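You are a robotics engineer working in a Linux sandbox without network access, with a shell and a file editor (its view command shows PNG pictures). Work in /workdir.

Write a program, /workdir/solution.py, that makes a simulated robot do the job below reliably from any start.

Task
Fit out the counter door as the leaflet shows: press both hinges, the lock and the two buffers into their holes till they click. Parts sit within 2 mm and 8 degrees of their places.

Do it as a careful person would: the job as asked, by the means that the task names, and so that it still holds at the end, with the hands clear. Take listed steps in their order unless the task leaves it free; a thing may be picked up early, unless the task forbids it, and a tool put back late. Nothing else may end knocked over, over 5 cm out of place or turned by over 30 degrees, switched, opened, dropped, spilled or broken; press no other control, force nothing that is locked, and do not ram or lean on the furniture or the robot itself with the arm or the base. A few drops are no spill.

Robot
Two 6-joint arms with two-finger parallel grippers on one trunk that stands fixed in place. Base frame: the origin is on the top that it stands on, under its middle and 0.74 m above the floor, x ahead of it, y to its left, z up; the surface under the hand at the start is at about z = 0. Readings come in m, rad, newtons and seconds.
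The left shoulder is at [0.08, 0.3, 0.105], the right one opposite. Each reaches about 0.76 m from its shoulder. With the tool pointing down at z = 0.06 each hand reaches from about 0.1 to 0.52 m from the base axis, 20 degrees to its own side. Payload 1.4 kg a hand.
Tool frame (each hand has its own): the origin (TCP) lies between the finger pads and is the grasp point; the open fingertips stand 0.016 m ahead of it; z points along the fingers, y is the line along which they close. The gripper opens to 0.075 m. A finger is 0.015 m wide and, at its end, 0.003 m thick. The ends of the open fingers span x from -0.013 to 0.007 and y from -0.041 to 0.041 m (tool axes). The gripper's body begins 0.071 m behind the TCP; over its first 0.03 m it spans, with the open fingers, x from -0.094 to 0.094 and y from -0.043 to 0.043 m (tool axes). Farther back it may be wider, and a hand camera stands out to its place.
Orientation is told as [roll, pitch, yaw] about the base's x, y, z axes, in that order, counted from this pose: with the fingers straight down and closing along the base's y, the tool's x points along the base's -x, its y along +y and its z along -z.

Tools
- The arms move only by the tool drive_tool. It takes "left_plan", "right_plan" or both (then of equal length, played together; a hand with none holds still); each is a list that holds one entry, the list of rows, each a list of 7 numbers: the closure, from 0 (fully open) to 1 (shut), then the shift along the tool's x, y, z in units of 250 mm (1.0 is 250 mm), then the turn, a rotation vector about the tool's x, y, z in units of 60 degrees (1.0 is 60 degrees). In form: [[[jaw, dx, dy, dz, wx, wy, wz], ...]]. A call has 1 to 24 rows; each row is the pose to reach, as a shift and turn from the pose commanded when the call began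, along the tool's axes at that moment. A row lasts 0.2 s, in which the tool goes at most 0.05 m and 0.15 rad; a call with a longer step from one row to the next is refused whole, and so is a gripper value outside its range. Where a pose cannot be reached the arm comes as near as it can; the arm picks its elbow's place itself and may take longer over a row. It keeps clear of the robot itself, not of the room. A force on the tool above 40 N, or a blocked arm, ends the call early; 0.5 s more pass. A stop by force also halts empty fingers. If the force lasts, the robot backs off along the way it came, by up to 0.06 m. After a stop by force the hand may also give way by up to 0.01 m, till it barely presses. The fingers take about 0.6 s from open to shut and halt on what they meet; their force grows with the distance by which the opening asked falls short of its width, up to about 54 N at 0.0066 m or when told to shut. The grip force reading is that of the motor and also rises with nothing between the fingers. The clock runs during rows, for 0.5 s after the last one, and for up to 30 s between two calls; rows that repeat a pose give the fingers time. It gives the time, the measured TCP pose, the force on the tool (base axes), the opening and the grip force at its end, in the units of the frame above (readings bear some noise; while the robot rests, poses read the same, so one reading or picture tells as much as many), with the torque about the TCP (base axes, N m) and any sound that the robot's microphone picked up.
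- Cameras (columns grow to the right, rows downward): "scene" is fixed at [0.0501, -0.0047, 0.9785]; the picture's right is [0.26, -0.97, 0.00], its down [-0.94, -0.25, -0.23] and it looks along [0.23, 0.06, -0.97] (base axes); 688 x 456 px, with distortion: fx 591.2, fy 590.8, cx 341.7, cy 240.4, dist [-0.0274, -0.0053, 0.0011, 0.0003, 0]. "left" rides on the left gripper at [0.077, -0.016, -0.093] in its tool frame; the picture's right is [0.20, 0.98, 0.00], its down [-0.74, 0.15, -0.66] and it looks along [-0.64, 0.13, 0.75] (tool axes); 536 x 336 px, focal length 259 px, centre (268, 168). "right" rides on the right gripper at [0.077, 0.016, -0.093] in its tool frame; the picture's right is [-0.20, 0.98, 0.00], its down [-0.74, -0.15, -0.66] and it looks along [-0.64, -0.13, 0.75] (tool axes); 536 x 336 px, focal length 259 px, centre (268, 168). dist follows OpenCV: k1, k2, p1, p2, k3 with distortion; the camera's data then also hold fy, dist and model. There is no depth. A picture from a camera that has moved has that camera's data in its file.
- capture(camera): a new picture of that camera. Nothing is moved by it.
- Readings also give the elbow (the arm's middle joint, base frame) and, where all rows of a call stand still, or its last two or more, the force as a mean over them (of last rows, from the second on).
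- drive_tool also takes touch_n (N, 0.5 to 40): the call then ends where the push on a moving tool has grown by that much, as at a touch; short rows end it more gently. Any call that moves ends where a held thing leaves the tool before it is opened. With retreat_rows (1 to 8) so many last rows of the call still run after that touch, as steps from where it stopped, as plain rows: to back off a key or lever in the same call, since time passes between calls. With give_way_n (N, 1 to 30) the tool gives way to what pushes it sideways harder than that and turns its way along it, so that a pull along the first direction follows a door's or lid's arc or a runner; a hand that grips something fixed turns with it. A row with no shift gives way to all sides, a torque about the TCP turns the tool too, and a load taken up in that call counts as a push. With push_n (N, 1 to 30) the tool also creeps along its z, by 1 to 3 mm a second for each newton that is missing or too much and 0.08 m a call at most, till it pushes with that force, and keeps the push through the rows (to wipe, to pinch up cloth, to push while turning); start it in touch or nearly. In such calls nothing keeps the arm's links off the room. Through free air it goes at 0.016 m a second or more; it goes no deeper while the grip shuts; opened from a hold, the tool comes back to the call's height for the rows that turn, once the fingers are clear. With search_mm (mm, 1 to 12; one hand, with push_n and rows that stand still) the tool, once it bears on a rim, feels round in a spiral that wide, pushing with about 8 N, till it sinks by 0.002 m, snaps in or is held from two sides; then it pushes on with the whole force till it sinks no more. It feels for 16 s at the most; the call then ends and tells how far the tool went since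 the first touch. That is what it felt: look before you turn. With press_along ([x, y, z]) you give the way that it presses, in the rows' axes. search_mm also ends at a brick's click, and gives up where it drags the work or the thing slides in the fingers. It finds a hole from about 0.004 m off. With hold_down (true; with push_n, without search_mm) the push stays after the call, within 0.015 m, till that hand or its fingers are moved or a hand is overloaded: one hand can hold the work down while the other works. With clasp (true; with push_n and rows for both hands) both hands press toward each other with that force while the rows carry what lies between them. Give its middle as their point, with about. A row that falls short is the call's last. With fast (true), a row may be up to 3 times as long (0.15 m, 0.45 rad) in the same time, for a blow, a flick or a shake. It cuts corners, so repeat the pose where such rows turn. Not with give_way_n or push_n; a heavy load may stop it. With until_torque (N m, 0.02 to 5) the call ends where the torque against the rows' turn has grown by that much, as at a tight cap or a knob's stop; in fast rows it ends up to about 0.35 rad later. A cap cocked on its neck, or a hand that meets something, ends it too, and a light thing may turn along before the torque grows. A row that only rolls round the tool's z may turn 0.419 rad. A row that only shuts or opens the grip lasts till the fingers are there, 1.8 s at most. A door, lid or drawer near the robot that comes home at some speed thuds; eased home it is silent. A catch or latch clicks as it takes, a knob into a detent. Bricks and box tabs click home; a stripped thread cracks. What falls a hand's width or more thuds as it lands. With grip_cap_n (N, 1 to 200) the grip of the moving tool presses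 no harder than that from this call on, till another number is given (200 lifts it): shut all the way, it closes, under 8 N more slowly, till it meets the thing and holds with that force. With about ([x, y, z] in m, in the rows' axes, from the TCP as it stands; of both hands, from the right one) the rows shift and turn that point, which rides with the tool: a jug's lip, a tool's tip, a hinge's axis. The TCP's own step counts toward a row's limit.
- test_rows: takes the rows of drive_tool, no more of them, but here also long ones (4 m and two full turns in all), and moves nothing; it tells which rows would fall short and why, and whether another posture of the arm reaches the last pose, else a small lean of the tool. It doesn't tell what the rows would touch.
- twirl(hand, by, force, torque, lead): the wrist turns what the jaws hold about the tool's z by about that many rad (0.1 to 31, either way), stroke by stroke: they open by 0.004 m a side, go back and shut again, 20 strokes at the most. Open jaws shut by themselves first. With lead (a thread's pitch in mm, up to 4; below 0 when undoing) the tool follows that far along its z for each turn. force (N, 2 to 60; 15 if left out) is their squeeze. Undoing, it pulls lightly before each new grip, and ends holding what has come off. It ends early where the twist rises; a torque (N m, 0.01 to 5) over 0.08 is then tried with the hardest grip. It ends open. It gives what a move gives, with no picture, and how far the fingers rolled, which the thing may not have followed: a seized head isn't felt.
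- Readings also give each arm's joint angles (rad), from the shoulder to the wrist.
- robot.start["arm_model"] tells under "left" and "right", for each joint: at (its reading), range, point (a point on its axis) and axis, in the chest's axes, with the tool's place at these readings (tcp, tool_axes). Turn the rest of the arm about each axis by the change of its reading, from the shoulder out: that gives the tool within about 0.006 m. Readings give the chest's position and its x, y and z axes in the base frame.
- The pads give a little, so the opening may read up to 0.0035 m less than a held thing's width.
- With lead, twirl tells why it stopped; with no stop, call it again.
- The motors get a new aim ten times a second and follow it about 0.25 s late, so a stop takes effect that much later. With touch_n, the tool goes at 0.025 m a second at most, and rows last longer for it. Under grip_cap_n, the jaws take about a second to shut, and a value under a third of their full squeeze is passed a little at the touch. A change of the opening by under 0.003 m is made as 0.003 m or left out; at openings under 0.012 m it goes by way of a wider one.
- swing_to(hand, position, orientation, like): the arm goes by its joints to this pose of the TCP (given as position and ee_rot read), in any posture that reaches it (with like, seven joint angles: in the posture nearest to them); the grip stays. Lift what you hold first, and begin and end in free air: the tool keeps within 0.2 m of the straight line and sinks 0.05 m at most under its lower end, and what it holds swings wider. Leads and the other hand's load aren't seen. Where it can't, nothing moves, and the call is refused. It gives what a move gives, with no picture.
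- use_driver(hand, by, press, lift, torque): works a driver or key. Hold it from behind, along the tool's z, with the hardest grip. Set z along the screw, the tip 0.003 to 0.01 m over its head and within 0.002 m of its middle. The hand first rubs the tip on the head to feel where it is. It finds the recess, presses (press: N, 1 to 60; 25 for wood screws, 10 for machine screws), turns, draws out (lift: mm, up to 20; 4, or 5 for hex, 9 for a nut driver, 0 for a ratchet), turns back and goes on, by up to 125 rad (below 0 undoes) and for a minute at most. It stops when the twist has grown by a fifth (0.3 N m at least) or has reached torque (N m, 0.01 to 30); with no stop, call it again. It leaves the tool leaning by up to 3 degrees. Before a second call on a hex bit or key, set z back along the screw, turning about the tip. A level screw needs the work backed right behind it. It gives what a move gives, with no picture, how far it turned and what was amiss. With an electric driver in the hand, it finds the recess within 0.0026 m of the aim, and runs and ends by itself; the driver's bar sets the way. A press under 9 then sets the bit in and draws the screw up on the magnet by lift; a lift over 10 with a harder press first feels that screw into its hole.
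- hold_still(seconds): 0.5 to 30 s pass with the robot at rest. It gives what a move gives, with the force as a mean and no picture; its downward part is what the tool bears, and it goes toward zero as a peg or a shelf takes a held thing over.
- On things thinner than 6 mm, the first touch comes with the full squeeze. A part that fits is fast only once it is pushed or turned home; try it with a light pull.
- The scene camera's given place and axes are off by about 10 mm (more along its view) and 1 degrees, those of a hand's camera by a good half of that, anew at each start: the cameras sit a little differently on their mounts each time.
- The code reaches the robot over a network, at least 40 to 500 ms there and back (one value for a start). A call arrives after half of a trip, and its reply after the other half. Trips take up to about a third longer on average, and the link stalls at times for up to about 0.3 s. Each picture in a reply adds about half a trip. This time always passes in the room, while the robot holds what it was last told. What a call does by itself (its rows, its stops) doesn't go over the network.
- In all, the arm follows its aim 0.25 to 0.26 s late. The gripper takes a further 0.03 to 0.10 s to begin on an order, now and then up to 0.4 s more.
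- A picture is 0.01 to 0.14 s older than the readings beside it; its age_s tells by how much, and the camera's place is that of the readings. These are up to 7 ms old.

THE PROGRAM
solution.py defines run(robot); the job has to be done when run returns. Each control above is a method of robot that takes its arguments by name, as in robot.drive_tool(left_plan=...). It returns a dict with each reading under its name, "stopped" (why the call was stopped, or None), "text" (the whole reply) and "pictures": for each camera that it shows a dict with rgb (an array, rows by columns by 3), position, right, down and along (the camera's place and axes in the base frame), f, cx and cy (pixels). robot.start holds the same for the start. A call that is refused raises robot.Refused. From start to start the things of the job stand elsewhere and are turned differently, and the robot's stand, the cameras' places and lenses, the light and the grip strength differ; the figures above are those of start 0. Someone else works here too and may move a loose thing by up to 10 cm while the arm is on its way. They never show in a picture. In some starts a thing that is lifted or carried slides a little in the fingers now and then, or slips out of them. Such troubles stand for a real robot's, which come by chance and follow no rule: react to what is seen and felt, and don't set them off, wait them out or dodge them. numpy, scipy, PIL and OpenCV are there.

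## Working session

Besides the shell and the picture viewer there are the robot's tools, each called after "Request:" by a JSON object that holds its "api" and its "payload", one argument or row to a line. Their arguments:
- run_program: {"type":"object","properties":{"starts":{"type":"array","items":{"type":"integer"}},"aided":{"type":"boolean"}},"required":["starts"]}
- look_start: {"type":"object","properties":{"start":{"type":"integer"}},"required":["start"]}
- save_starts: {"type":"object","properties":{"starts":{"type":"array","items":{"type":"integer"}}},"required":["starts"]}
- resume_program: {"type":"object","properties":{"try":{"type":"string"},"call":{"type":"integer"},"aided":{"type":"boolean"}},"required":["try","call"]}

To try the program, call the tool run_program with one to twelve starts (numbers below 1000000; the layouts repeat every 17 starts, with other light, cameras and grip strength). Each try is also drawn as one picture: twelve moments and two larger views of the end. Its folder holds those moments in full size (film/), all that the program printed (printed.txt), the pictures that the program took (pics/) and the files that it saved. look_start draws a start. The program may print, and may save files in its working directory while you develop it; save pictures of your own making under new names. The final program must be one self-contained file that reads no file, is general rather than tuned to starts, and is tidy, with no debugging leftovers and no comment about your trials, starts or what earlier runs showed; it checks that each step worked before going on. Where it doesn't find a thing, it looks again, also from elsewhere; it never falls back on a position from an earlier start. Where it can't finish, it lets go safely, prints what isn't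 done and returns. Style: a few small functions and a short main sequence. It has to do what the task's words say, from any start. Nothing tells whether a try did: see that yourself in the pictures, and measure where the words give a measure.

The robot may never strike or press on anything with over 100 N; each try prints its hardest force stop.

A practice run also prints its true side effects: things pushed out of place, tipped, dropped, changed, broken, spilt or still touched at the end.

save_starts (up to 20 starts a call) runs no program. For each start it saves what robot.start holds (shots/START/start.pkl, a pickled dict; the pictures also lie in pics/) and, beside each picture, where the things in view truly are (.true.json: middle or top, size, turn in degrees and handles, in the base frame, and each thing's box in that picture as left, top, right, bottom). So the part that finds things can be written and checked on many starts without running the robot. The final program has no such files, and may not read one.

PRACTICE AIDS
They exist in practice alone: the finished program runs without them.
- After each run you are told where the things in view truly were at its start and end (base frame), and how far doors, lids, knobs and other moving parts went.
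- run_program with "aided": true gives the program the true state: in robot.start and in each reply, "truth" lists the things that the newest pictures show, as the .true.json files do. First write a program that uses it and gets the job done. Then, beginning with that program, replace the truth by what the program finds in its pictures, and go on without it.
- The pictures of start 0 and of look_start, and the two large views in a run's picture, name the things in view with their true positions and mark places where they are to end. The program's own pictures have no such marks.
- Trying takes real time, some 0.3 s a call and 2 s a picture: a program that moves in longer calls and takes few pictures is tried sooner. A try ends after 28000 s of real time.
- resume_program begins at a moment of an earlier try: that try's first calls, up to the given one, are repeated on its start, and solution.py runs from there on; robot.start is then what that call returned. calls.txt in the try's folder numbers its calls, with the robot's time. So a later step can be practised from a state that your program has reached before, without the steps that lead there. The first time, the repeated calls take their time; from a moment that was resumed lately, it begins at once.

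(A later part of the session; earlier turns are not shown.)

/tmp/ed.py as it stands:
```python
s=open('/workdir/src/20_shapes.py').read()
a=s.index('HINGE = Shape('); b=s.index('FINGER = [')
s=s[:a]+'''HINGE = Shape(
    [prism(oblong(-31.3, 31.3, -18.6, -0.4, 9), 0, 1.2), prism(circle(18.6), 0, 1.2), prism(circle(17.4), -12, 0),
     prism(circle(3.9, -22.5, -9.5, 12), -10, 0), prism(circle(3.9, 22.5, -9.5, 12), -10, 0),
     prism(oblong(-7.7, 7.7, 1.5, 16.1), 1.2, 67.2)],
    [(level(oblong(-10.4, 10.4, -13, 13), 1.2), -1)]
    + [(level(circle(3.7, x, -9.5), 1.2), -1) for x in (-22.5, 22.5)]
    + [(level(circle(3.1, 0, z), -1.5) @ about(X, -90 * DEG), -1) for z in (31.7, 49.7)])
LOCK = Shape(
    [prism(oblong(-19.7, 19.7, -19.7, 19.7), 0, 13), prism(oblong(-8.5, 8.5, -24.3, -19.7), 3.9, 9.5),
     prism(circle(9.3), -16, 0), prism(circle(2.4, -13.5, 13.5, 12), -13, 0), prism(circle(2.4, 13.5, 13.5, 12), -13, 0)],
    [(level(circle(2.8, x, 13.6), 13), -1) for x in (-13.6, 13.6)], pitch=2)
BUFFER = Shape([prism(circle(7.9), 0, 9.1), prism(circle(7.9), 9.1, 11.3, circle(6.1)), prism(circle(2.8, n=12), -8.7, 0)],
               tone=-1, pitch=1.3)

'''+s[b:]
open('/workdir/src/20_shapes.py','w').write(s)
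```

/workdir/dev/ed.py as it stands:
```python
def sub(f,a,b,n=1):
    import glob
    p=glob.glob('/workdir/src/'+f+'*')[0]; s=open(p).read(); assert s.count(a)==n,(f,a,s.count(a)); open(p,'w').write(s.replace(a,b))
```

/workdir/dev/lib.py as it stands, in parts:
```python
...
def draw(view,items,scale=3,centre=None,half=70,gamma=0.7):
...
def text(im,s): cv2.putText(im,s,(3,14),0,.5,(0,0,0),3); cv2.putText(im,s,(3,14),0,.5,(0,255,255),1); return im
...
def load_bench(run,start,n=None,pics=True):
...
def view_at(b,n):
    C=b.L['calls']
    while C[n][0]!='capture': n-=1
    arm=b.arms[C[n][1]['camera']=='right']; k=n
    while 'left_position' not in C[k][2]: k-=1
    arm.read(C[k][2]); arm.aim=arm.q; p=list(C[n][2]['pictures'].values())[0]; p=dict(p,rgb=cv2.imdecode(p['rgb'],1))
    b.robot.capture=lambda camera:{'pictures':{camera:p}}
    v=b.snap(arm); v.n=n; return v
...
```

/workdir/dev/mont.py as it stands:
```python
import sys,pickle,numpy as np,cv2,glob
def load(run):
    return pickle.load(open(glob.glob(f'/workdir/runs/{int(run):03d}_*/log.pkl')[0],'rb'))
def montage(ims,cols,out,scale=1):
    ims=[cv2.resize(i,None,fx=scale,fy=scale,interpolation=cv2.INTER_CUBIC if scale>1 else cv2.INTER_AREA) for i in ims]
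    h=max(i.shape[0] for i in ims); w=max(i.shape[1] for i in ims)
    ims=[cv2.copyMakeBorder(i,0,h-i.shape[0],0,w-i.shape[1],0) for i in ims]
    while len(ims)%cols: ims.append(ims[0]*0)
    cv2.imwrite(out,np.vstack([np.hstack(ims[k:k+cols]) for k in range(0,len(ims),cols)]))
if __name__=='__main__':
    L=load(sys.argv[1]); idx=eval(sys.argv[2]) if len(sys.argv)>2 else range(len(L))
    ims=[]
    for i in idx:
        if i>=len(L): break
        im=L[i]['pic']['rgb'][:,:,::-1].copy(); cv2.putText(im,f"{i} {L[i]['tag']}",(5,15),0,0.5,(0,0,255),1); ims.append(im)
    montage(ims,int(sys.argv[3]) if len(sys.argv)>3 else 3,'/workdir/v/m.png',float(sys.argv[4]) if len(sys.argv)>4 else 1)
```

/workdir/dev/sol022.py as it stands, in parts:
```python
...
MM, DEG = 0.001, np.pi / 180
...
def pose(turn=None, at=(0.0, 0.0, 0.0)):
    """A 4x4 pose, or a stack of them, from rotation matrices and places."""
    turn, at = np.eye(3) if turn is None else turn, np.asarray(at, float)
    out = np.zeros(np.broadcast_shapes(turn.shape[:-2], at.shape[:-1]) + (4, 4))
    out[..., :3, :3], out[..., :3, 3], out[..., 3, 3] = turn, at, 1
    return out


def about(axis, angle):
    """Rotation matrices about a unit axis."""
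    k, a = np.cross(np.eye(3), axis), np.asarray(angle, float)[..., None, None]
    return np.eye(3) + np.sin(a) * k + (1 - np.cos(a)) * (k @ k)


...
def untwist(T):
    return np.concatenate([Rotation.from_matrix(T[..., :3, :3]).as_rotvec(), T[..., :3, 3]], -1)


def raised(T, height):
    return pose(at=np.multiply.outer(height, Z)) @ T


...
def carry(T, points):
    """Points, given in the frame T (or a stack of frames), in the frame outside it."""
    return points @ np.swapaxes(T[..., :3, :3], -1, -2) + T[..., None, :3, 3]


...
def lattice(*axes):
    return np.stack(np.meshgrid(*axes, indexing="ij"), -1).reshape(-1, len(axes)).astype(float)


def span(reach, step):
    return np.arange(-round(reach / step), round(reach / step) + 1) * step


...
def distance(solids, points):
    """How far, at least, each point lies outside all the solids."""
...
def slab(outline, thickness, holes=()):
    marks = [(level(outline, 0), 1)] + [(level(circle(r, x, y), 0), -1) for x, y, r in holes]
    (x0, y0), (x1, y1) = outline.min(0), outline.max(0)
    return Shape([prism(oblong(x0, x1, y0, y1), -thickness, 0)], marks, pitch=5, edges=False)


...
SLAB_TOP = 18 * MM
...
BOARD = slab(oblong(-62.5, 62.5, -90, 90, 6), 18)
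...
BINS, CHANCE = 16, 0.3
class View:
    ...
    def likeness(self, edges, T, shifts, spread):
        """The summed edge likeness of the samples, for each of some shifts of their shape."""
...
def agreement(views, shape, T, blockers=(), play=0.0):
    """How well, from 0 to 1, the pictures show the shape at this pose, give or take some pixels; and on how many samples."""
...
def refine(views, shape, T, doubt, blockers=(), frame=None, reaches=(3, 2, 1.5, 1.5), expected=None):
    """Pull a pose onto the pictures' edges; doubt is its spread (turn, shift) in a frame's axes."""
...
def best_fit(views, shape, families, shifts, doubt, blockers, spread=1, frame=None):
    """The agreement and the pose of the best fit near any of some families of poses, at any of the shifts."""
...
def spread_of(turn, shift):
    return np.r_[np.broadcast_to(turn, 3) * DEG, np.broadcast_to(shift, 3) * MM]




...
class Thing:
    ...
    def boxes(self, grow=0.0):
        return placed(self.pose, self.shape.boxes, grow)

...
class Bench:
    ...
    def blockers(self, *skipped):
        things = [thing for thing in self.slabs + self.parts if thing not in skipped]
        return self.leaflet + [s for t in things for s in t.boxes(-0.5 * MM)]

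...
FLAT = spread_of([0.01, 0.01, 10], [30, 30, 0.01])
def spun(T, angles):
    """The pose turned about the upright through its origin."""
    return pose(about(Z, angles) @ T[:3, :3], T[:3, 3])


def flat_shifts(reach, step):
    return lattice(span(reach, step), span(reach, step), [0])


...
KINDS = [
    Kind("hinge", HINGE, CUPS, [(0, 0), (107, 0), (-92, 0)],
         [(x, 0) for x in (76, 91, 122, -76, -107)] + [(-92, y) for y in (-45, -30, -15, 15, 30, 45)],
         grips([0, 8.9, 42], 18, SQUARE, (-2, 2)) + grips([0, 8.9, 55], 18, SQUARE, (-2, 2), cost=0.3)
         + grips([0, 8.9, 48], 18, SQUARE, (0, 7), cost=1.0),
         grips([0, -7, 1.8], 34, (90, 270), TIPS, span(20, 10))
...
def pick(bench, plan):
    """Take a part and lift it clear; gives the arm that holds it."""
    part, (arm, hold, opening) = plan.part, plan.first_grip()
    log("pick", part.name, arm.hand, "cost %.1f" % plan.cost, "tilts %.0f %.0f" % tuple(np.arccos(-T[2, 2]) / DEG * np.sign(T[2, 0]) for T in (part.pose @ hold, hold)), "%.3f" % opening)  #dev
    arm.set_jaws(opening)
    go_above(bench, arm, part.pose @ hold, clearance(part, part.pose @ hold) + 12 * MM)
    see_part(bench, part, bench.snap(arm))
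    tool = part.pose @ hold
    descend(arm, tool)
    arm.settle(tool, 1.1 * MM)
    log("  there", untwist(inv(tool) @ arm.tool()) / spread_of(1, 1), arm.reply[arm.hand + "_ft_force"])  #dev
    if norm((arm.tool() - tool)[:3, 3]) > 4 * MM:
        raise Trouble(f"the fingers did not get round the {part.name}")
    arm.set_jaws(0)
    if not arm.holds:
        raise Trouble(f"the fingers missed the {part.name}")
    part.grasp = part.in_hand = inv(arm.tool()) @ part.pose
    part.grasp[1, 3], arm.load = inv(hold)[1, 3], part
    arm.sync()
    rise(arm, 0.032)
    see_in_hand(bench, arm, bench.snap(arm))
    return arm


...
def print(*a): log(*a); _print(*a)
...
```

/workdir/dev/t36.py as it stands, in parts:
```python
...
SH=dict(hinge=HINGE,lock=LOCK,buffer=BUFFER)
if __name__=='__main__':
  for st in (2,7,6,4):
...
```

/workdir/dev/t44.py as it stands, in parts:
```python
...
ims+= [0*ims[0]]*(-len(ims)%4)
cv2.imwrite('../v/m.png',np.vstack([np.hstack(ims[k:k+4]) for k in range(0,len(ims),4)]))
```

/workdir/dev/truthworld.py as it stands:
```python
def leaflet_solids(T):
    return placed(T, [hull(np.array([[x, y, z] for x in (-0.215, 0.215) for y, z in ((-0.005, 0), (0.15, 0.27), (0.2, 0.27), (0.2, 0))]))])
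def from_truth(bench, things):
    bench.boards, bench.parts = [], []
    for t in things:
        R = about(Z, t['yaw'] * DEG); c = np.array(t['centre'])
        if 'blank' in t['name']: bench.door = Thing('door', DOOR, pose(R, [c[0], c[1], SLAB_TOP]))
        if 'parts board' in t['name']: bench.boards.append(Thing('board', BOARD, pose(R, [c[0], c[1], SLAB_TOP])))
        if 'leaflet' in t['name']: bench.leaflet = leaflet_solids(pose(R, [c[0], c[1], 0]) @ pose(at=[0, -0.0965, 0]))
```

View /workdir/v/m.png

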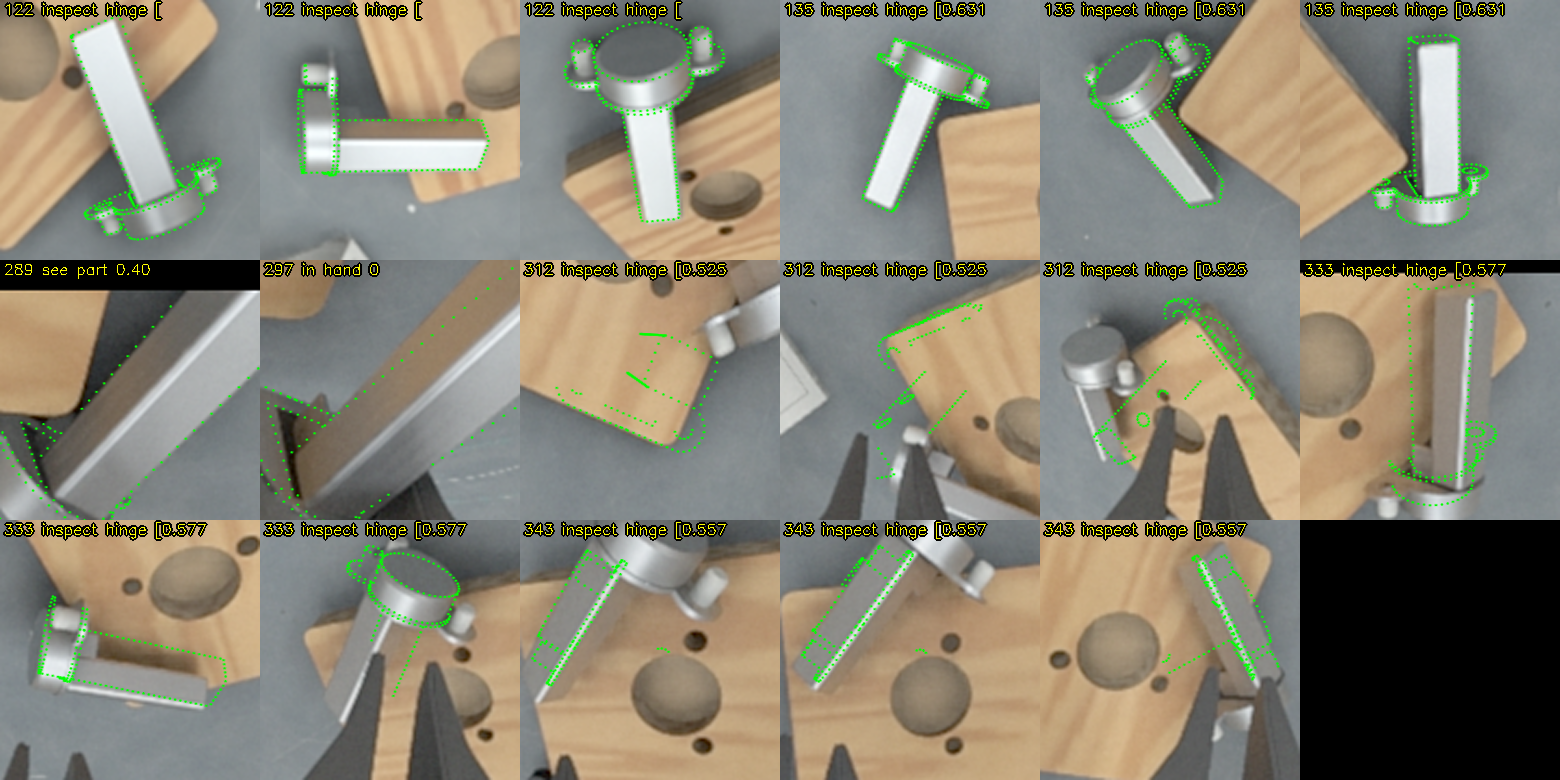

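```bash
cd /workdir/dev; cat > t46.py <<'E'
from lib import *
def case(run,st,call):
    b=load_bench(run,st,call,True); L=b.L
    N=[N for N in L['notes'] if N['call']==call and 'inspect' in N['text']][0]
    ns=[m[0] for m in N['marks']]; allb=load_bench(run,st,10**6,True)
    V={v.n:v for v in allb.views}; views=[V[n] if n in V else view_at(b,n) for n in ns]
    kind=[k for k in KINDS if k.name in N['text']][0]
    c=np.array(N['text'].split('[')[1].split(']')[0].split(),float)
    b.parts=[p for p in b.parts if not(p.kind is kind and not p.home and norm(p.centre-c)<.12)]
    return b,kind,views,c
def turned(T,shape,turns):
    c=carry(T,shape.centre)[0]
    return pose(at=c)@pose(turns)@pose(at=-c)@T
def sweep2(views, shape, poses, shifts, blockers=(), spread=1, keep=3):
    found = []
    for T in poses:
        total = np.zeros(len(shifts))
        for view in views:
            edges = view.edges(shape, T, blockers)
            total += view.likeness(edges, T, shifts, spread) - CH[spread] * edges.length.sum()
        found.append((total.max(), pose(at=shifts[total.argmax()]) @ T))
    return sorted(found, key=lambda f: -f[0])[:keep]
CH={1:.3,2:.3,3:.3,4:.3,5:.3}
def generic(b,kind,views,near,N=1500,s1=4,K=30):
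    shape=kind.shape; rng=b.dice; bl=b.blockers()
    T=pose(Rotation.random(N,random_state=rng).as_matrix()); T[:,:3,3]=near*[1,1,0]-carry(T,shape.centre)[:,0]
    T=raised(T,-carry(T,shape.corners)[...,2].min(1))
    reach=.005+.2*kind.size
    t=time.time()
    F=sweep2(views,shape,T,lattice(span(reach,3.5*MM),span(reach,3.5*MM),np.array([0,6,12,18])*MM),(),s1,K)
    t1=time.time()-t
    for sd,sp,keep in ((9,3,K//2),(5,2,K//5),(2.5,1,3)):
        F=sorted([sweep2(views,shape,turned(T,shape,Rotation.from_rotvec(np.r_[[[0,0,0]],rng.normal(0,sd*DEG,(25,3))]).as_matrix()),lattice(*[span(2*sp*.7*MM,sp*.7*MM)]*3),bl,sp,1)[0] for _,T in F],key=lambda f:-f[0])[:keep]
    fits=[refine(views,shape,T,spread_of(4,4),bl) for _,T in F]
    sc=np.array([agreement(views,shape,T,bl,2.) for T in fits]); k=((sc[:,0]-CHANCE)*sc[:,1]).argmax()
    return sc[k],fits[k],t1,time.time()-t
if __name__=='__main__':
    ims=[]
    for call in map(int,sys.argv[1:]):
        b,kind,views,c=case(22,46,call); truth=np.array([.580,.236,.026]); near=truth+b.dice.uniform(-.01,.01,3)
        sc,T,t1,t2=generic(b,kind,views,near)
        print(call,sc,(carry(T,kind.shape.centre)[0]-truth)/MM,Rotation.from_matrix(T[:3,:3]).as_euler('xyz',degrees=True),'%.0f %.0f'%(t1,t2),flush=True)
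        ims+=[text(draw(v,[(kind.shape,T,b.blockers())],2,truth,65),str(call)) for v in views]
    montage(ims,6,'../v/m%s.png'%sys.argv[1])
E
(python t46.py 333 343 359 381 > /tmp/a.txt 2>&1 & python t46.py 392 414 482 492 > /tmp/b.txt 2>&1; wait); cat /tmp/a.txt /tmp/b.txt
```

```text
333 [  0.24 368.63] [-27.93 -10.45 -14.63] [123.09  20.31 -74.81] 19 28
343 [  0.41 336.24] [-22.82  14.3   -8.21] [-95.12 -24.05  92.74] 20 30
359 [  0.26 440.05] [-22.73   9.18  -4.63] [-100.4     6.81   89.95] 20 30
381 [  0.29 563.6 ] [-25.64  11.25  -3.13] [-88.42   8.69  89.62] 21 31
392 [  0.37 474.33] [-24.14   5.71  -5.72] [-92.78   8.07  89.73] 20 31
414 [  0.31 577.21] [-24.36  11.1   -2.19] [-88.83   5.99  90.  ] 19 29
482 [  0.34 450.55] [-21.81   1.99  -6.56] [-99.32  13.45  88.85] 21 31
492 [  0.3  551.12] [-25.88  15.65  -2.2 ] [-84.81   2.54  89.2 ] 22 32
```

```bash
cd /workdir/dev; cat > t47.py <<'E'
from t46 import *
ims=[]
for call in (359,414):
    b,kind,views,c=case(22,46,call); truth=np.array([.580,.236,.026])
    best=None
    poses=[]
    for tx in (70,80,90,100):
      for ty in range(-60,61,15):
        for yaw in (160,168,176,184,192):
            T=pose(Rotation.from_euler('xyz',[tx,ty,yaw],degrees=True).as_matrix()); T[:3,3]=truth-carry(T,kind.shape.centre)[0]; poses.append(T)
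    s,T=best_fit(views,kind.shape,[poses],lattice(*[span(8*MM,2*MM)]*3),spread_of(5,5),b.blockers(),2)
    print(s,agreement(views,kind.shape,T,b.blockers(),2),(carry(T,kind.shape.centre)[0]-truth)/MM,Rotation.from_matrix(T[:3,:3]).as_euler('xyz',degrees=True))
    ims+=[text(draw(v,[(kind.shape,T,b.blockers()),(BOARD,b.boards[0].pose,()),(BOARD,b.boards[1].pose,())],3,truth,85),str(call)) for v in views]
montage(ims,3,'../v/m.png')
E
python t47.py
```

```text
0.41292647649798725 (np.float64(0.41292647649798725), np.float32(490.69257)) [ 0.4  -0.2  -3.58] [100.17 -32.91 175.08]
0.5019219477413138 (np.float64(0.5019219477413138), np.float32(464.7196)) [-1.01 -0.06 -2.23] [ 96.17 -40.27 177.11]
```

View /workdir/v/m.png

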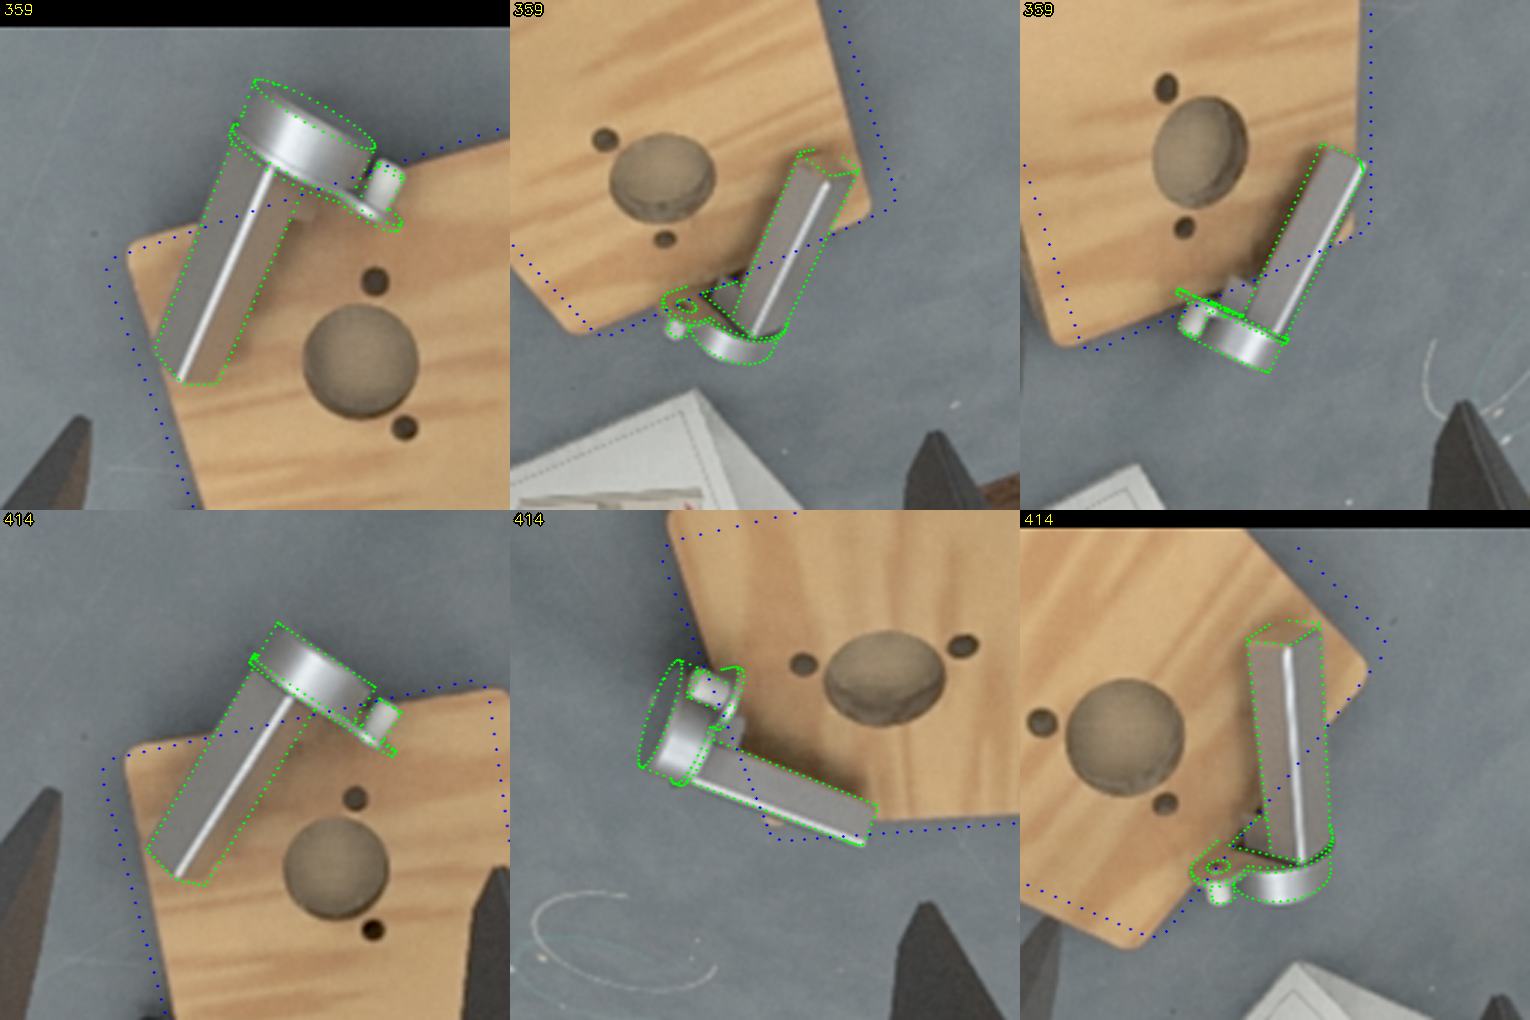

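```bash
cd /workdir/dev; cat > t48.py <<'E'
from t46 import *
def ground(b,points,inset):
    flat = points * [1, 1, 0] + SLAB_TOP / 2 * Z
    return SLAB_TOP * (distance([box for slab in b.slabs for box in slab.boxes()], flat) < -inset)
def ups(n):
    k=np.arange(n)+.5
    return Rotation.from_euler('zx',np.c_[2.4*k,np.arccos(1-2*k/n)]).as_matrix()
def generic(b,kind,views,near,n=180,sp=3,K=24,ch=.3):
    shape=kind.shape; bl=b.blockers(); t=time.time()
    yaws=about(Z,np.arange(0,2*np.pi,min(.012/kind.size,15*DEG)))
    T=pose((yaws[:,None]@ups(n)).reshape(-1,3,3)); T[:,:3,3]=near*[1,1,0]-carry(T,shape.centre)[:,0]
    T=raised(T,-carry(T,shape.corners)[...,2].min(1))
    reach=.005+.2*kind.size; flat=flat_shifts(reach,3*MM); F=[]
    for P in T:
        pts=carry(P,shape.skin)+flat[:,None]; S=flat+np.outer((ground(b,pts,4*MM)-pts[...,2]).max(1),Z)
        total=0
        for view in views:
            e=view.edges(shape,P); total=total+view.likeness(e,P,S,sp)-ch*e.length.sum()
        F.append((total.max(),pose(at=S[total.argmax()])@P))
    F=sorted(F,key=lambda f:-f[0])[:K]; t1=time.time()-t
    fits=[refine(views,shape,T,spread_of(6,4),bl,reaches=(7,5,3,2,1.5,1.5)) for _,T in F]
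    sc=np.array([agreement(views,shape,T,bl,2.) for T in fits]); m=(sc[:,0]-CHANCE)*sc[:,1]; k=m.argmax()
    print('    ',m.round(),[int(norm(carry(T,shape.centre)[0]-[.58,.236,.023])<.006) for T in fits])
    return sc[k],fits[k],t1,time.time()-t
if __name__=='__main__':
    for call in map(int,sys.argv[1:]):
        b,kind,views,c=case(22,46,call); truth=np.array([.580,.236,.026]); near=truth+b.dice.uniform(-.01,.01,3)
        sc,T,t1,t2=generic(b,kind,views,near)
        print(call,sc,(carry(T,kind.shape.centre)[0]-truth)/MM,Rotation.from_matrix(T[:3,:3]).as_euler('xyz',degrees=True),'%.0f %.0f'%(t1,t2),flush=True)
E
(python t48.py 333 343 359 381 > /tmp/a.txt 2>&1 & python t48.py 392 414 482 492 > /tmp/b.txt 2>&1; wait); cat /tmp/a.txt /tmp/b.txt
```

```text
     [-72. -50. -50. -80. -72. -63. -71. -59. -43. -75. -46. -59. -84. -55. -72. -49. -59. -63. -83. -49. -61. -66. -57. -65.] [0, 0, 0, 0, 0, 0, 0, 0, 0, 0, 0, 0, 0, 0, 0, 0, 0, 0, 0, 0, 0, 0, 0, 0]
333 [  0.21 488.12] [-30.04  -4.34  33.25] [-30.48   7.42  87.63] 57 59
     [-35. -13.  -5. -59. -10. -15. -40. -60. -27. -69.  -1. -29. -72. -61. -34. -67. -32. -52.  -3. -39. -45. -58. -44. -51.] [0, 0, 0, 0, 0, 0, 0, 0, 0, 0, 0, 0, 0, 0, 0, 0, 0, 0, 0, 0, 0, 0, 0, 0]
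343 [  0.3  443.66] [-25.29  -7.08   9.37] [ 89.16  35.38 -90.69] 61 63
     [-53. -47. -44. -48. -26. -67. -62. -42. -63. -50. -61. -53. -74. -54. -33. -64. -56. -68. -57. -60. -62. -62. -84. -72.] [0, 0, 0, 0, 0, 0, 0, 0, 0, 0, 0, 0, 0, 0, 0, 0, 0, 0, 0, 0, 0, 0, 0, 0]
359 [  0.25 501.35] [-15.17  16.41  12.8 ] [ 95.21 -34.41 179.28] 75 77
     [-59. -44. -61. -65. -24. -53. -62. -72. -70. -65. -62. -67. -75. -63. -66. -67. -29. -72. -78. -66. -96. -58. -62. -63.] [0, 0, 0, 0, 0, 0, 0, 0, 0, 0, 0, 0, 0, 0, 0, 0, 0, 0, 0, 0, 0, 0, 0, 0]
381 [  0.25 520.1 ] [-24.39  -9.49   3.91] [ 93.74  28.3  -87.17] 64 66
     [-41. -45. -26. -22. -77.  -5.  -8. -36. -22. -50. -52. -36. -62. -17. -60. -54. -38. -41. -28. -39. -79. -44. -48.   1.] [0, 0, 0, 0, 0, 0, 0, 0, 0, 0, 0, 0, 0, 0, 0, 0, 0, 0, 0, 0, 0, 0, 0, 0]
392 [  0.3  580.89] [-25.23  -3.75  12.6 ] [ 86.91   4.72 -90.89] 61 62
     [-61. -62. -52. -55. -67. -78. -43. -35. -33. -65. -83. -73. -62. -38. -53. -61. -69. -63. -63. -57. -82. -76. -88. -64.] [0, 0, 0, 0, 0, 0, 0, 0, 0, 0, 0, 0, 0, 0, 0, 0, 0, 0, 0, 0, 0, 0, 0, 0]
414 [  0.24 528.26] [-24.12  -7.51   2.88] [ 96.15  31.8  -85.33] 60 62
     [-32. -57. -31. -56. -68. -69. -22. -46. -49. -79. -48. -35. -26. -54. -59. -64. -64. -97. -48. -29. -18. -46. -59. -48.] [0, 0, 0, 0, 0, 0, 0, 0, 0, 0, 0, 0, 0, 0, 0, 0, 0, 0, 0, 0, 0, 0, 0, 0]
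482 [  0.27 533.32] [-23.13  -9.83   2.8 ] [104.15  49.63 -78.06] 71 73
     [-20. -53. -70. -71. -67. -80. -49. -66. -49. -56. -60. -49. -22. -66. -62. -67. -88. -74. -51. -80. -62. -72. -61. -53.] [0, 0, 0, 0, 0, 0, 0, 0, 0, 0, 0, 0, 0, 0, 0, 0, 0, 0, 0, 0, 0, 0, 0, 0]
492 [  0.26 543.63] [20.71  6.62 31.58] [ 46.8   -9.23 104.02] 64 66
```

```bash
cd /workdir/dev; cat > t49.py <<'E'
from t48 import *
truth=np.array([.580,.236,.023])
def follow(b,views):
    for slab in b.slabs:
        bl=[]
        s0,n0=agreement(views,slab.shape,slab.pose,bl,2)
        if n0<60: continue
        s,T=best_fit(views,slab.shape,[spun(slab.pose,span(9*DEG,1.5*DEG))],flat_shifts(.02,2*MM),FLAT,bl,2)
        print('   slab',slab.name,round(s0,2),round(n0),round(s,2),untwist(inv(slab.pose)@T)/spread_of(1,1))
        if s>s0+.15: slab.pose=T
if __name__=='__main__':
  for call in (333,343,359,381,392,414,482,492):
    b,kind,views,c=case(22,46,call); shape=kind.shape
    T=pose(Rotation.from_euler('xyz',[96,-38,176],degrees=True).as_matrix()); T[:3,3]=truth-carry(T,shape.centre)[0]
    s,T=best_fit(views,shape,[[T]],lattice(*[span(6*MM,2*MM)]*3),spread_of(5,5),b.blockers(),2)
    W=pose(Rotation.from_euler('xyz',[90,30,-88],degrees=True).as_matrix()); W[:3,3]=truth+[-.024,-.007,.008]-carry(W,shape.centre)[0]
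    follow(b,views)
    pts=carry(T,shape.skin)
    print(call,round(s,2),carry(T,shape.centre)[0]/MM,'lift',[round((ground(b,pts,i*MM)-pts[:,2]).max()/MM,1) for i in (0,4,8)],
      [[round(sweep2(views,shape,turned(P,shape,Rotation.from_rotvec(b.dice.normal(0,4*DEG,(k,3))).as_matrix()),lattice(*[span(6*MM,3*MM)]*3),(),sp,1)[0][0]) for P,k in ((T,1),(T,1),(W,20))] for sp in (1,2,3)])
E
python t49.py
```

```text
   slab door 0.61 136 0.59 [ 0.    0.   -0.01  1.6  -0.4   0.  ]
   slab board 0.19 199 0.65 [ 0.   -0.   -2.98 -3.76  1.26 -0.  ]
333 0.51 [578.79 236.13  22.17] lift [np.float64(6.6), np.float64(3.7), np.float64(3.7)] [[136, 102, 7], [151, 197, 54], [235, 225, 86]]
   slab board 0.17 259 0.73 [-0.   -0.   -2.93 -3.45  1.81 -0.  ]
343 0.43 [579.18 235.54  24.7 ] lift [np.float64(0.1), np.float64(0.1), np.float64(0.1)] [[84, 74, 68], [109, 144, 118], [176, 147, 147]]
   slab door 0.67 175 0.68 [-0.   -0.    0.18  0.78  0.06 -0.  ]
   slab board 0.16 223 0.7 [ 0.  -0.  -3.1 -3.8  0.4 -0. ]
359 0.49 [580.51 235.28  22.71] lift [np.float64(2.0), np.float64(2.0), np.float64(2.0)] [[134, 130, 37], [156, 210, 83], [242, 215, 119]]
   slab door 0.72 100 0.73 [-0.   -0.    0.15  0.82 -1.24 -0.  ]
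   slab board 0.18 225 0.6 [ 0.   -0.   -3.11 -3.83  0.68 -0.  ]
381 0.49 [578.14 236.1   22.05] lift [np.float64(6.3), np.float64(4.3), np.float64(4.3)] [[127, 111, 32], [151, 184, 80], [221, 226, 119]]
   slab door 0.78 156 0.78 [-0.   -0.   -0.01 -0.2  -1.25 -0.  ]
   slab board 0.21 285 0.7 [ 0.   -0.   -3.   -3.99  1.68 -0.  ]
392 0.47 [579.09 235.79  24.31] lift [np.float64(0.7), np.float64(0.7), np.float64(0.7)] [[128, 121, 63], [167, 197, 123], [238, 228, 149]]
   slab door 0.72 137 0.74 [-0.    0.   -0.06 -1.   -1.81  0.  ]
   slab board 0.2 239 0.68 [ 0.   -0.   -3.23 -4.17  1.37 -0.  ]
414 0.51 [579.01 235.89  23.75] lift [np.float64(4.7), np.float64(2.2), np.float64(2.2)] [[128, 116, 37], [151, 193, 90], [233, 225, 117]]
   slab board 0.14 224 0.56 [ 0.   -0.   -3.33 -4.1   1.27 -0.  ]
482 0.47 [579.57 234.91  23.1 ] lift [np.float64(1.6), np.float64(1.6), np.float64(1.6)] [[132, 126, 46], [173, 201, 94], [242, 238, 119]]
   slab door 0.72 89 0.78 [ 0.   -0.    0.08 -1.24 -0.41 -0.  ]
   slab board 0.2 209 0.65 [ 0.    0.   -2.92 -4.05  1.34  0.  ]
492 0.41 [578.99 235.63  24.13] lift [np.float64(3.8), np.float64(1.7), np.float64(1.7)] [[121, 129, 32], [146, 205, 83], [242, 216, 125]]
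```

```bash
cd /workdir/dev; cat > t50.py <<'E'
from t49 import *
for call in map(int,sys.argv[1:]):
    b,kind,views,c=case(22,46,call); near=truth+b.dice.uniform(-.01,.01,3); follow(b,views)
    sc,T,t1,t2=generic(b,kind,views,near,K=16)
    print(call,sc,(carry(T,kind.shape.centre)[0]-truth)/MM,Rotation.from_matrix(T[:3,:3]).as_euler('xyz',degrees=True),'%.0f %.0f'%(t1,t2),flush=True)
E
(python t50.py 333 343 359 381 > /tmp/a.txt 2>&1 & python t50.py 392 414 482 492 > /tmp/b.txt 2>&1; wait); cat /tmp/a.txt /tmp/b.txt | grep -v slab
```

```text
     [-72. -50. -50. -80. -72. -63. -71. -59. -43. -75. -47. -59. -84. -55. -72. -49.] [0, 0, 0, 0, 0, 0, 0, 0, 0, 0, 0, 0, 0, 0, 0, 0]
333 [  0.21 488.12] [-30.04  -4.34  36.25] [-30.48   7.42  87.63] 78 80
     [-35. -13.  -5. -59. -15.  -7. -40. -60. -27. -69.   4.  17. -29. -59. -72. -67.] [0, 0, 0, 0, 0, 0, 0, 0, 0, 0, 0, 0, 0, 0, 0, 0]
343 [  0.33 504.01] [-25.35  -6.88  11.87] [ 88.84  35.22 -90.83] 69 70
     [-53. -47. -44. -48. -26. -67. -62. -42. -63. -50. -61. -53. -74. -54. -33. -65.] [0, 0, 0, 0, 0, 0, 0, 0, 0, 0, 0, 0, 0, 0, 0, 0]
359 [  0.25 501.35] [-15.17  16.41  15.8 ] [ 95.21 -34.41 179.28] 68 69
     [-59. -44. -61. -65. -24. -54. -62. -72. -70. -65. -62. -67. -75. -63. -68. -67.] [0, 0, 0, 0, 0, 0, 0, 0, 0, 0, 0, 0, 0, 0, 0, 0]
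381 [  0.25 520.1 ] [-24.39  -9.49   6.88] [ 93.75  28.29 -87.17] 66 67
     [-41. -26. -22. -77.  -5.  -7. -36. -38. -22. -50. -52. -37. -62. -18. -60. -54.] [0, 0, 0, 0, 0, 0, 0, 0, 0, 0, 0, 0, 0, 0, 0, 0]
392 [  0.29 527.63] [-25.05  -3.8   14.04] [ 87.8   17.03 -91.05] 73 75
     [-61. -62. -52. -56. -67. -78. -43. -35. -34. -65. -83. -62. -69. -38. -53. -61.] [0, 0, 0, 0, 0, 0, 0, 0, 0, 0, 0, 0, 0, 0, 0, 0]
414 [  0.24 529.82] [-24.12  -7.5    5.87] [ 96.17  31.82 -85.39] 75 76
     [-32. -57. -31. -56. -68. -69. -22. -45. -50. -79. -48. -35. -26. -54. -59. -39.] [0, 0, 0, 0, 0, 0, 0, 0, 0, 0, 0, 0, 0, 0, 0, 0]
482 [  0.26 511.34] [-25.27  -9.86   6.17] [ 99.55  30.3  -84.08] 68 69
     [-20. -53. -27. -70. -71. -67. -80. -61. -49. -66. -49. -60. -49. -66. -62. -67.] [0, 0, 0, 0, 0, 0, 0, 0, 0, 0, 0, 0, 0, 0, 0, 0]
492 [  0.26 543.63] [20.71  6.62 34.58] [ 46.8   -9.23 104.02] 67 68
```

```bash
cd /workdir/dev; cat > t51.py <<'E'
from t49 import *
b,kind,views,c=case(22,46,414); near=truth+b.dice.uniform(-.01,.01,3); follow(b,views); shape=kind.shape
R0=Rotation.from_euler('xyz',[96,-38,176],degrees=True)
yaws=about(Z,np.arange(0,2*np.pi,min(.012/kind.size,15*DEG)))
T=pose((yaws[:,None]@ups(180)).reshape(-1,3,3)); T[:,:3,3]=near*[1,1,0]-carry(T,shape.centre)[:,0]
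T=raised(T,-carry(T,shape.corners)[...,2].min(1))
d=(Rotation.from_matrix(T[:,:3,:3])*R0.inv()).magnitude()/DEG
reach=.005+.2*kind.size; flat=flat_shifts(reach,3*MM)
for k in np.argsort(d)[:6]:
    P=T[k]; pts=carry(P,shape.skin)+flat[:,None]; S=flat+np.outer((ground(b,pts,4*MM)-pts[...,2]).max(1),Z)
    i=norm((carry(P,shape.centre)+S-truth)[:,:2],axis=1).argmin()
    f=sweep2(views,shape,[P],S,(),3,1)[0]; g=sweep2(views,shape,[P],lattice(span(reach,3*MM),span(reach,3*MM),np.arange(-6,19,3)*MM),(),3,1)[0]
    print(d[k].round(1),(carry(P,shape.centre)[0]+S[i]-truth)/MM,round(f[0]),(carry(f[1],shape.centre)[0]-truth)/MM,round(g[0]),(carry(g[1],shape.centre)[0]-truth)/MM)
E
python t51.py
```

```text
   slab door 0.72 137 0.74 [-0.    0.   -0.06 -1.   -1.81  0.  ]
   slab board 0.2 239 0.68 [ 0.   -0.   -3.23 -4.17  1.37 -0.  ]
5.3 [-1.26 18.29  7.45] 74 [-16.26  18.29  16.7 ] 84 [-13.26  18.29  11.22]
6.5 [-0.09 18.19  7.45] 74 [-15.09  18.19  16.7 ] 80 [-15.09  18.19  14.22]
12.7 [-1.21 17.19  3.34] 69 [-13.21  20.19  10.49] 78 [-16.21  17.19  17.52]
12.9 [ 0.61 17.75  7.45] 67 [-8.39 17.75  7.45] 71 [-11.39  17.75  23.22]
13.9 [-1.26 18.2   9.63] 86 [-13.26  18.2   27.63] 85 [-13.26  18.2   26.25]
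13.9 [-0.21 17.1   3.34] 78 [-12.21  17.1   10.49] 82 [-12.21  17.1    8.52]
```

```bash
cd /workdir/dev; python - <<'E'
from ed import sub
sub('70','T[:, :3, 3] = -carry(T, shape.centre)[:, 0]','T[:, :3, 3] = -T[:, :3, :3] @ shape.centre')
E
sed -i 's/near\*\[1,1,0\]-carry(T,shape.centre)\[:,0\]/near*[1,1,0]-T[:,:3,:3]@shape.centre/' t46.py t48.py t51.py
grep -n "carry(.*centre)" ../src/*.py | cut -c1-150
(python t50.py 333 343 359 381 > /tmp/a.txt 2>&1 & python t46.py 392 414 482 492 333 343 359 381 > /tmp/b.txt 2>&1; wait); cat /tmp/a.txt /tmp/b.txt | grep -v slab
```

```text
../src/30_vision.py:135:    frame = pose(at=carry(T, shape.centre)[0]) if frame is None else frame
../src/50_bench.py:13:        return carry(self.pose, self.shape.centre)[0]
../src/75_parts.py:65:    known = any(norm(carry(T, part.shape.centre) - other.centre) < 0.3 * part.kind.size for other in bench.kin(part.kind))
../src/75_parts.py:66:    log("  inspect", part.name, carry(T, part.shape.centre)[0], "tilt %.0f" % (np.arccos(T[2, 2]) / DEG), round(score, 2), np.ar
     [ 93.  19.  70.   5.  98.  74. -12. -26. -19. -31. -26. -25. -26. -23. -45. -34.] [1, 0, 1, 0, 1, 1, 0, 0, 0, 0, 0, 0, 0, 1, 0, 0]
333 [  0.51 469.54] [-1.35  0.04 -0.57] [ 95.84 -38.49 177.41] 60 61
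     [ 58.  16.  53. -37.   2.  -8. -33.  -3.  35.  11. -34. -35. -22. -25. -36. -37.] [1, 1, 1, 1, 1, 1, 1, 1, 1, 0, 0, 0, 0, 0, 0, 0]
343 [  0.43 438.78] [-0.53 -0.27  2.22] [ 97.46 -33.42 176.7 ] 59 60
     [ 93. -14. -15.  10.   4. -15.   4.  93.  22.  75. -22.   8.  -8.  -4.   1. -29.] [1, 0, 0, 0, 0, 0, 0, 1, 1, 1, 0, 0, 0, 0, 1, 0]
359 [  0.49 491.58] [ 0.79 -0.68  0.11] [ 96.36 -33.3  176.72] 67 69
     [ 79.  80.  64.  94.  26. -13.   3. -22. -19. -20. -19. -33. -24. -30. -37. -53.] [1, 1, 1, 1, 1, 0, 1, 0, 0, 0, 0, 0, 0, 0, 0, 0]
381 [  0.5  472.57] [-1.26 -0.44  0.54] [ 97.68 -34.52 176.07] 66 68
392 [  0.47 524.83] [-0.53 -0.37 -1.19] [ 96.23 -32.15 176.95] 21 34
414 [  0.51 466.06] [-1.03 -0.1  -2.19] [ 96.28 -39.53 177.01] 22 33
482 [  0.46 488.25] [-0.32 -1.23 -2.83] [ 98.41 -33.46 175.39] 21 31
492 [  0.44 486.79] [-2.43 -0.19 -4.12] [ 98.09 -46.7  174.68] 21 30
333 [  0.51 465.08] [-1.33  0.08 -3.57] [ 96.17 -38.24 177.35] 23 32
343 [  0.43 438.68] [-0.53 -0.19 -0.74] [ 97.3  -33.68 176.82] 21 31
359 [  0.49 489.89] [ 0.93 -0.76 -2.88] [ 96.62 -31.89 176.55] 23 34
381 [  0.48 487.86] [-1.19 -0.6  -2.62] [ 98.49 -34.01 175.41] 22 32
```

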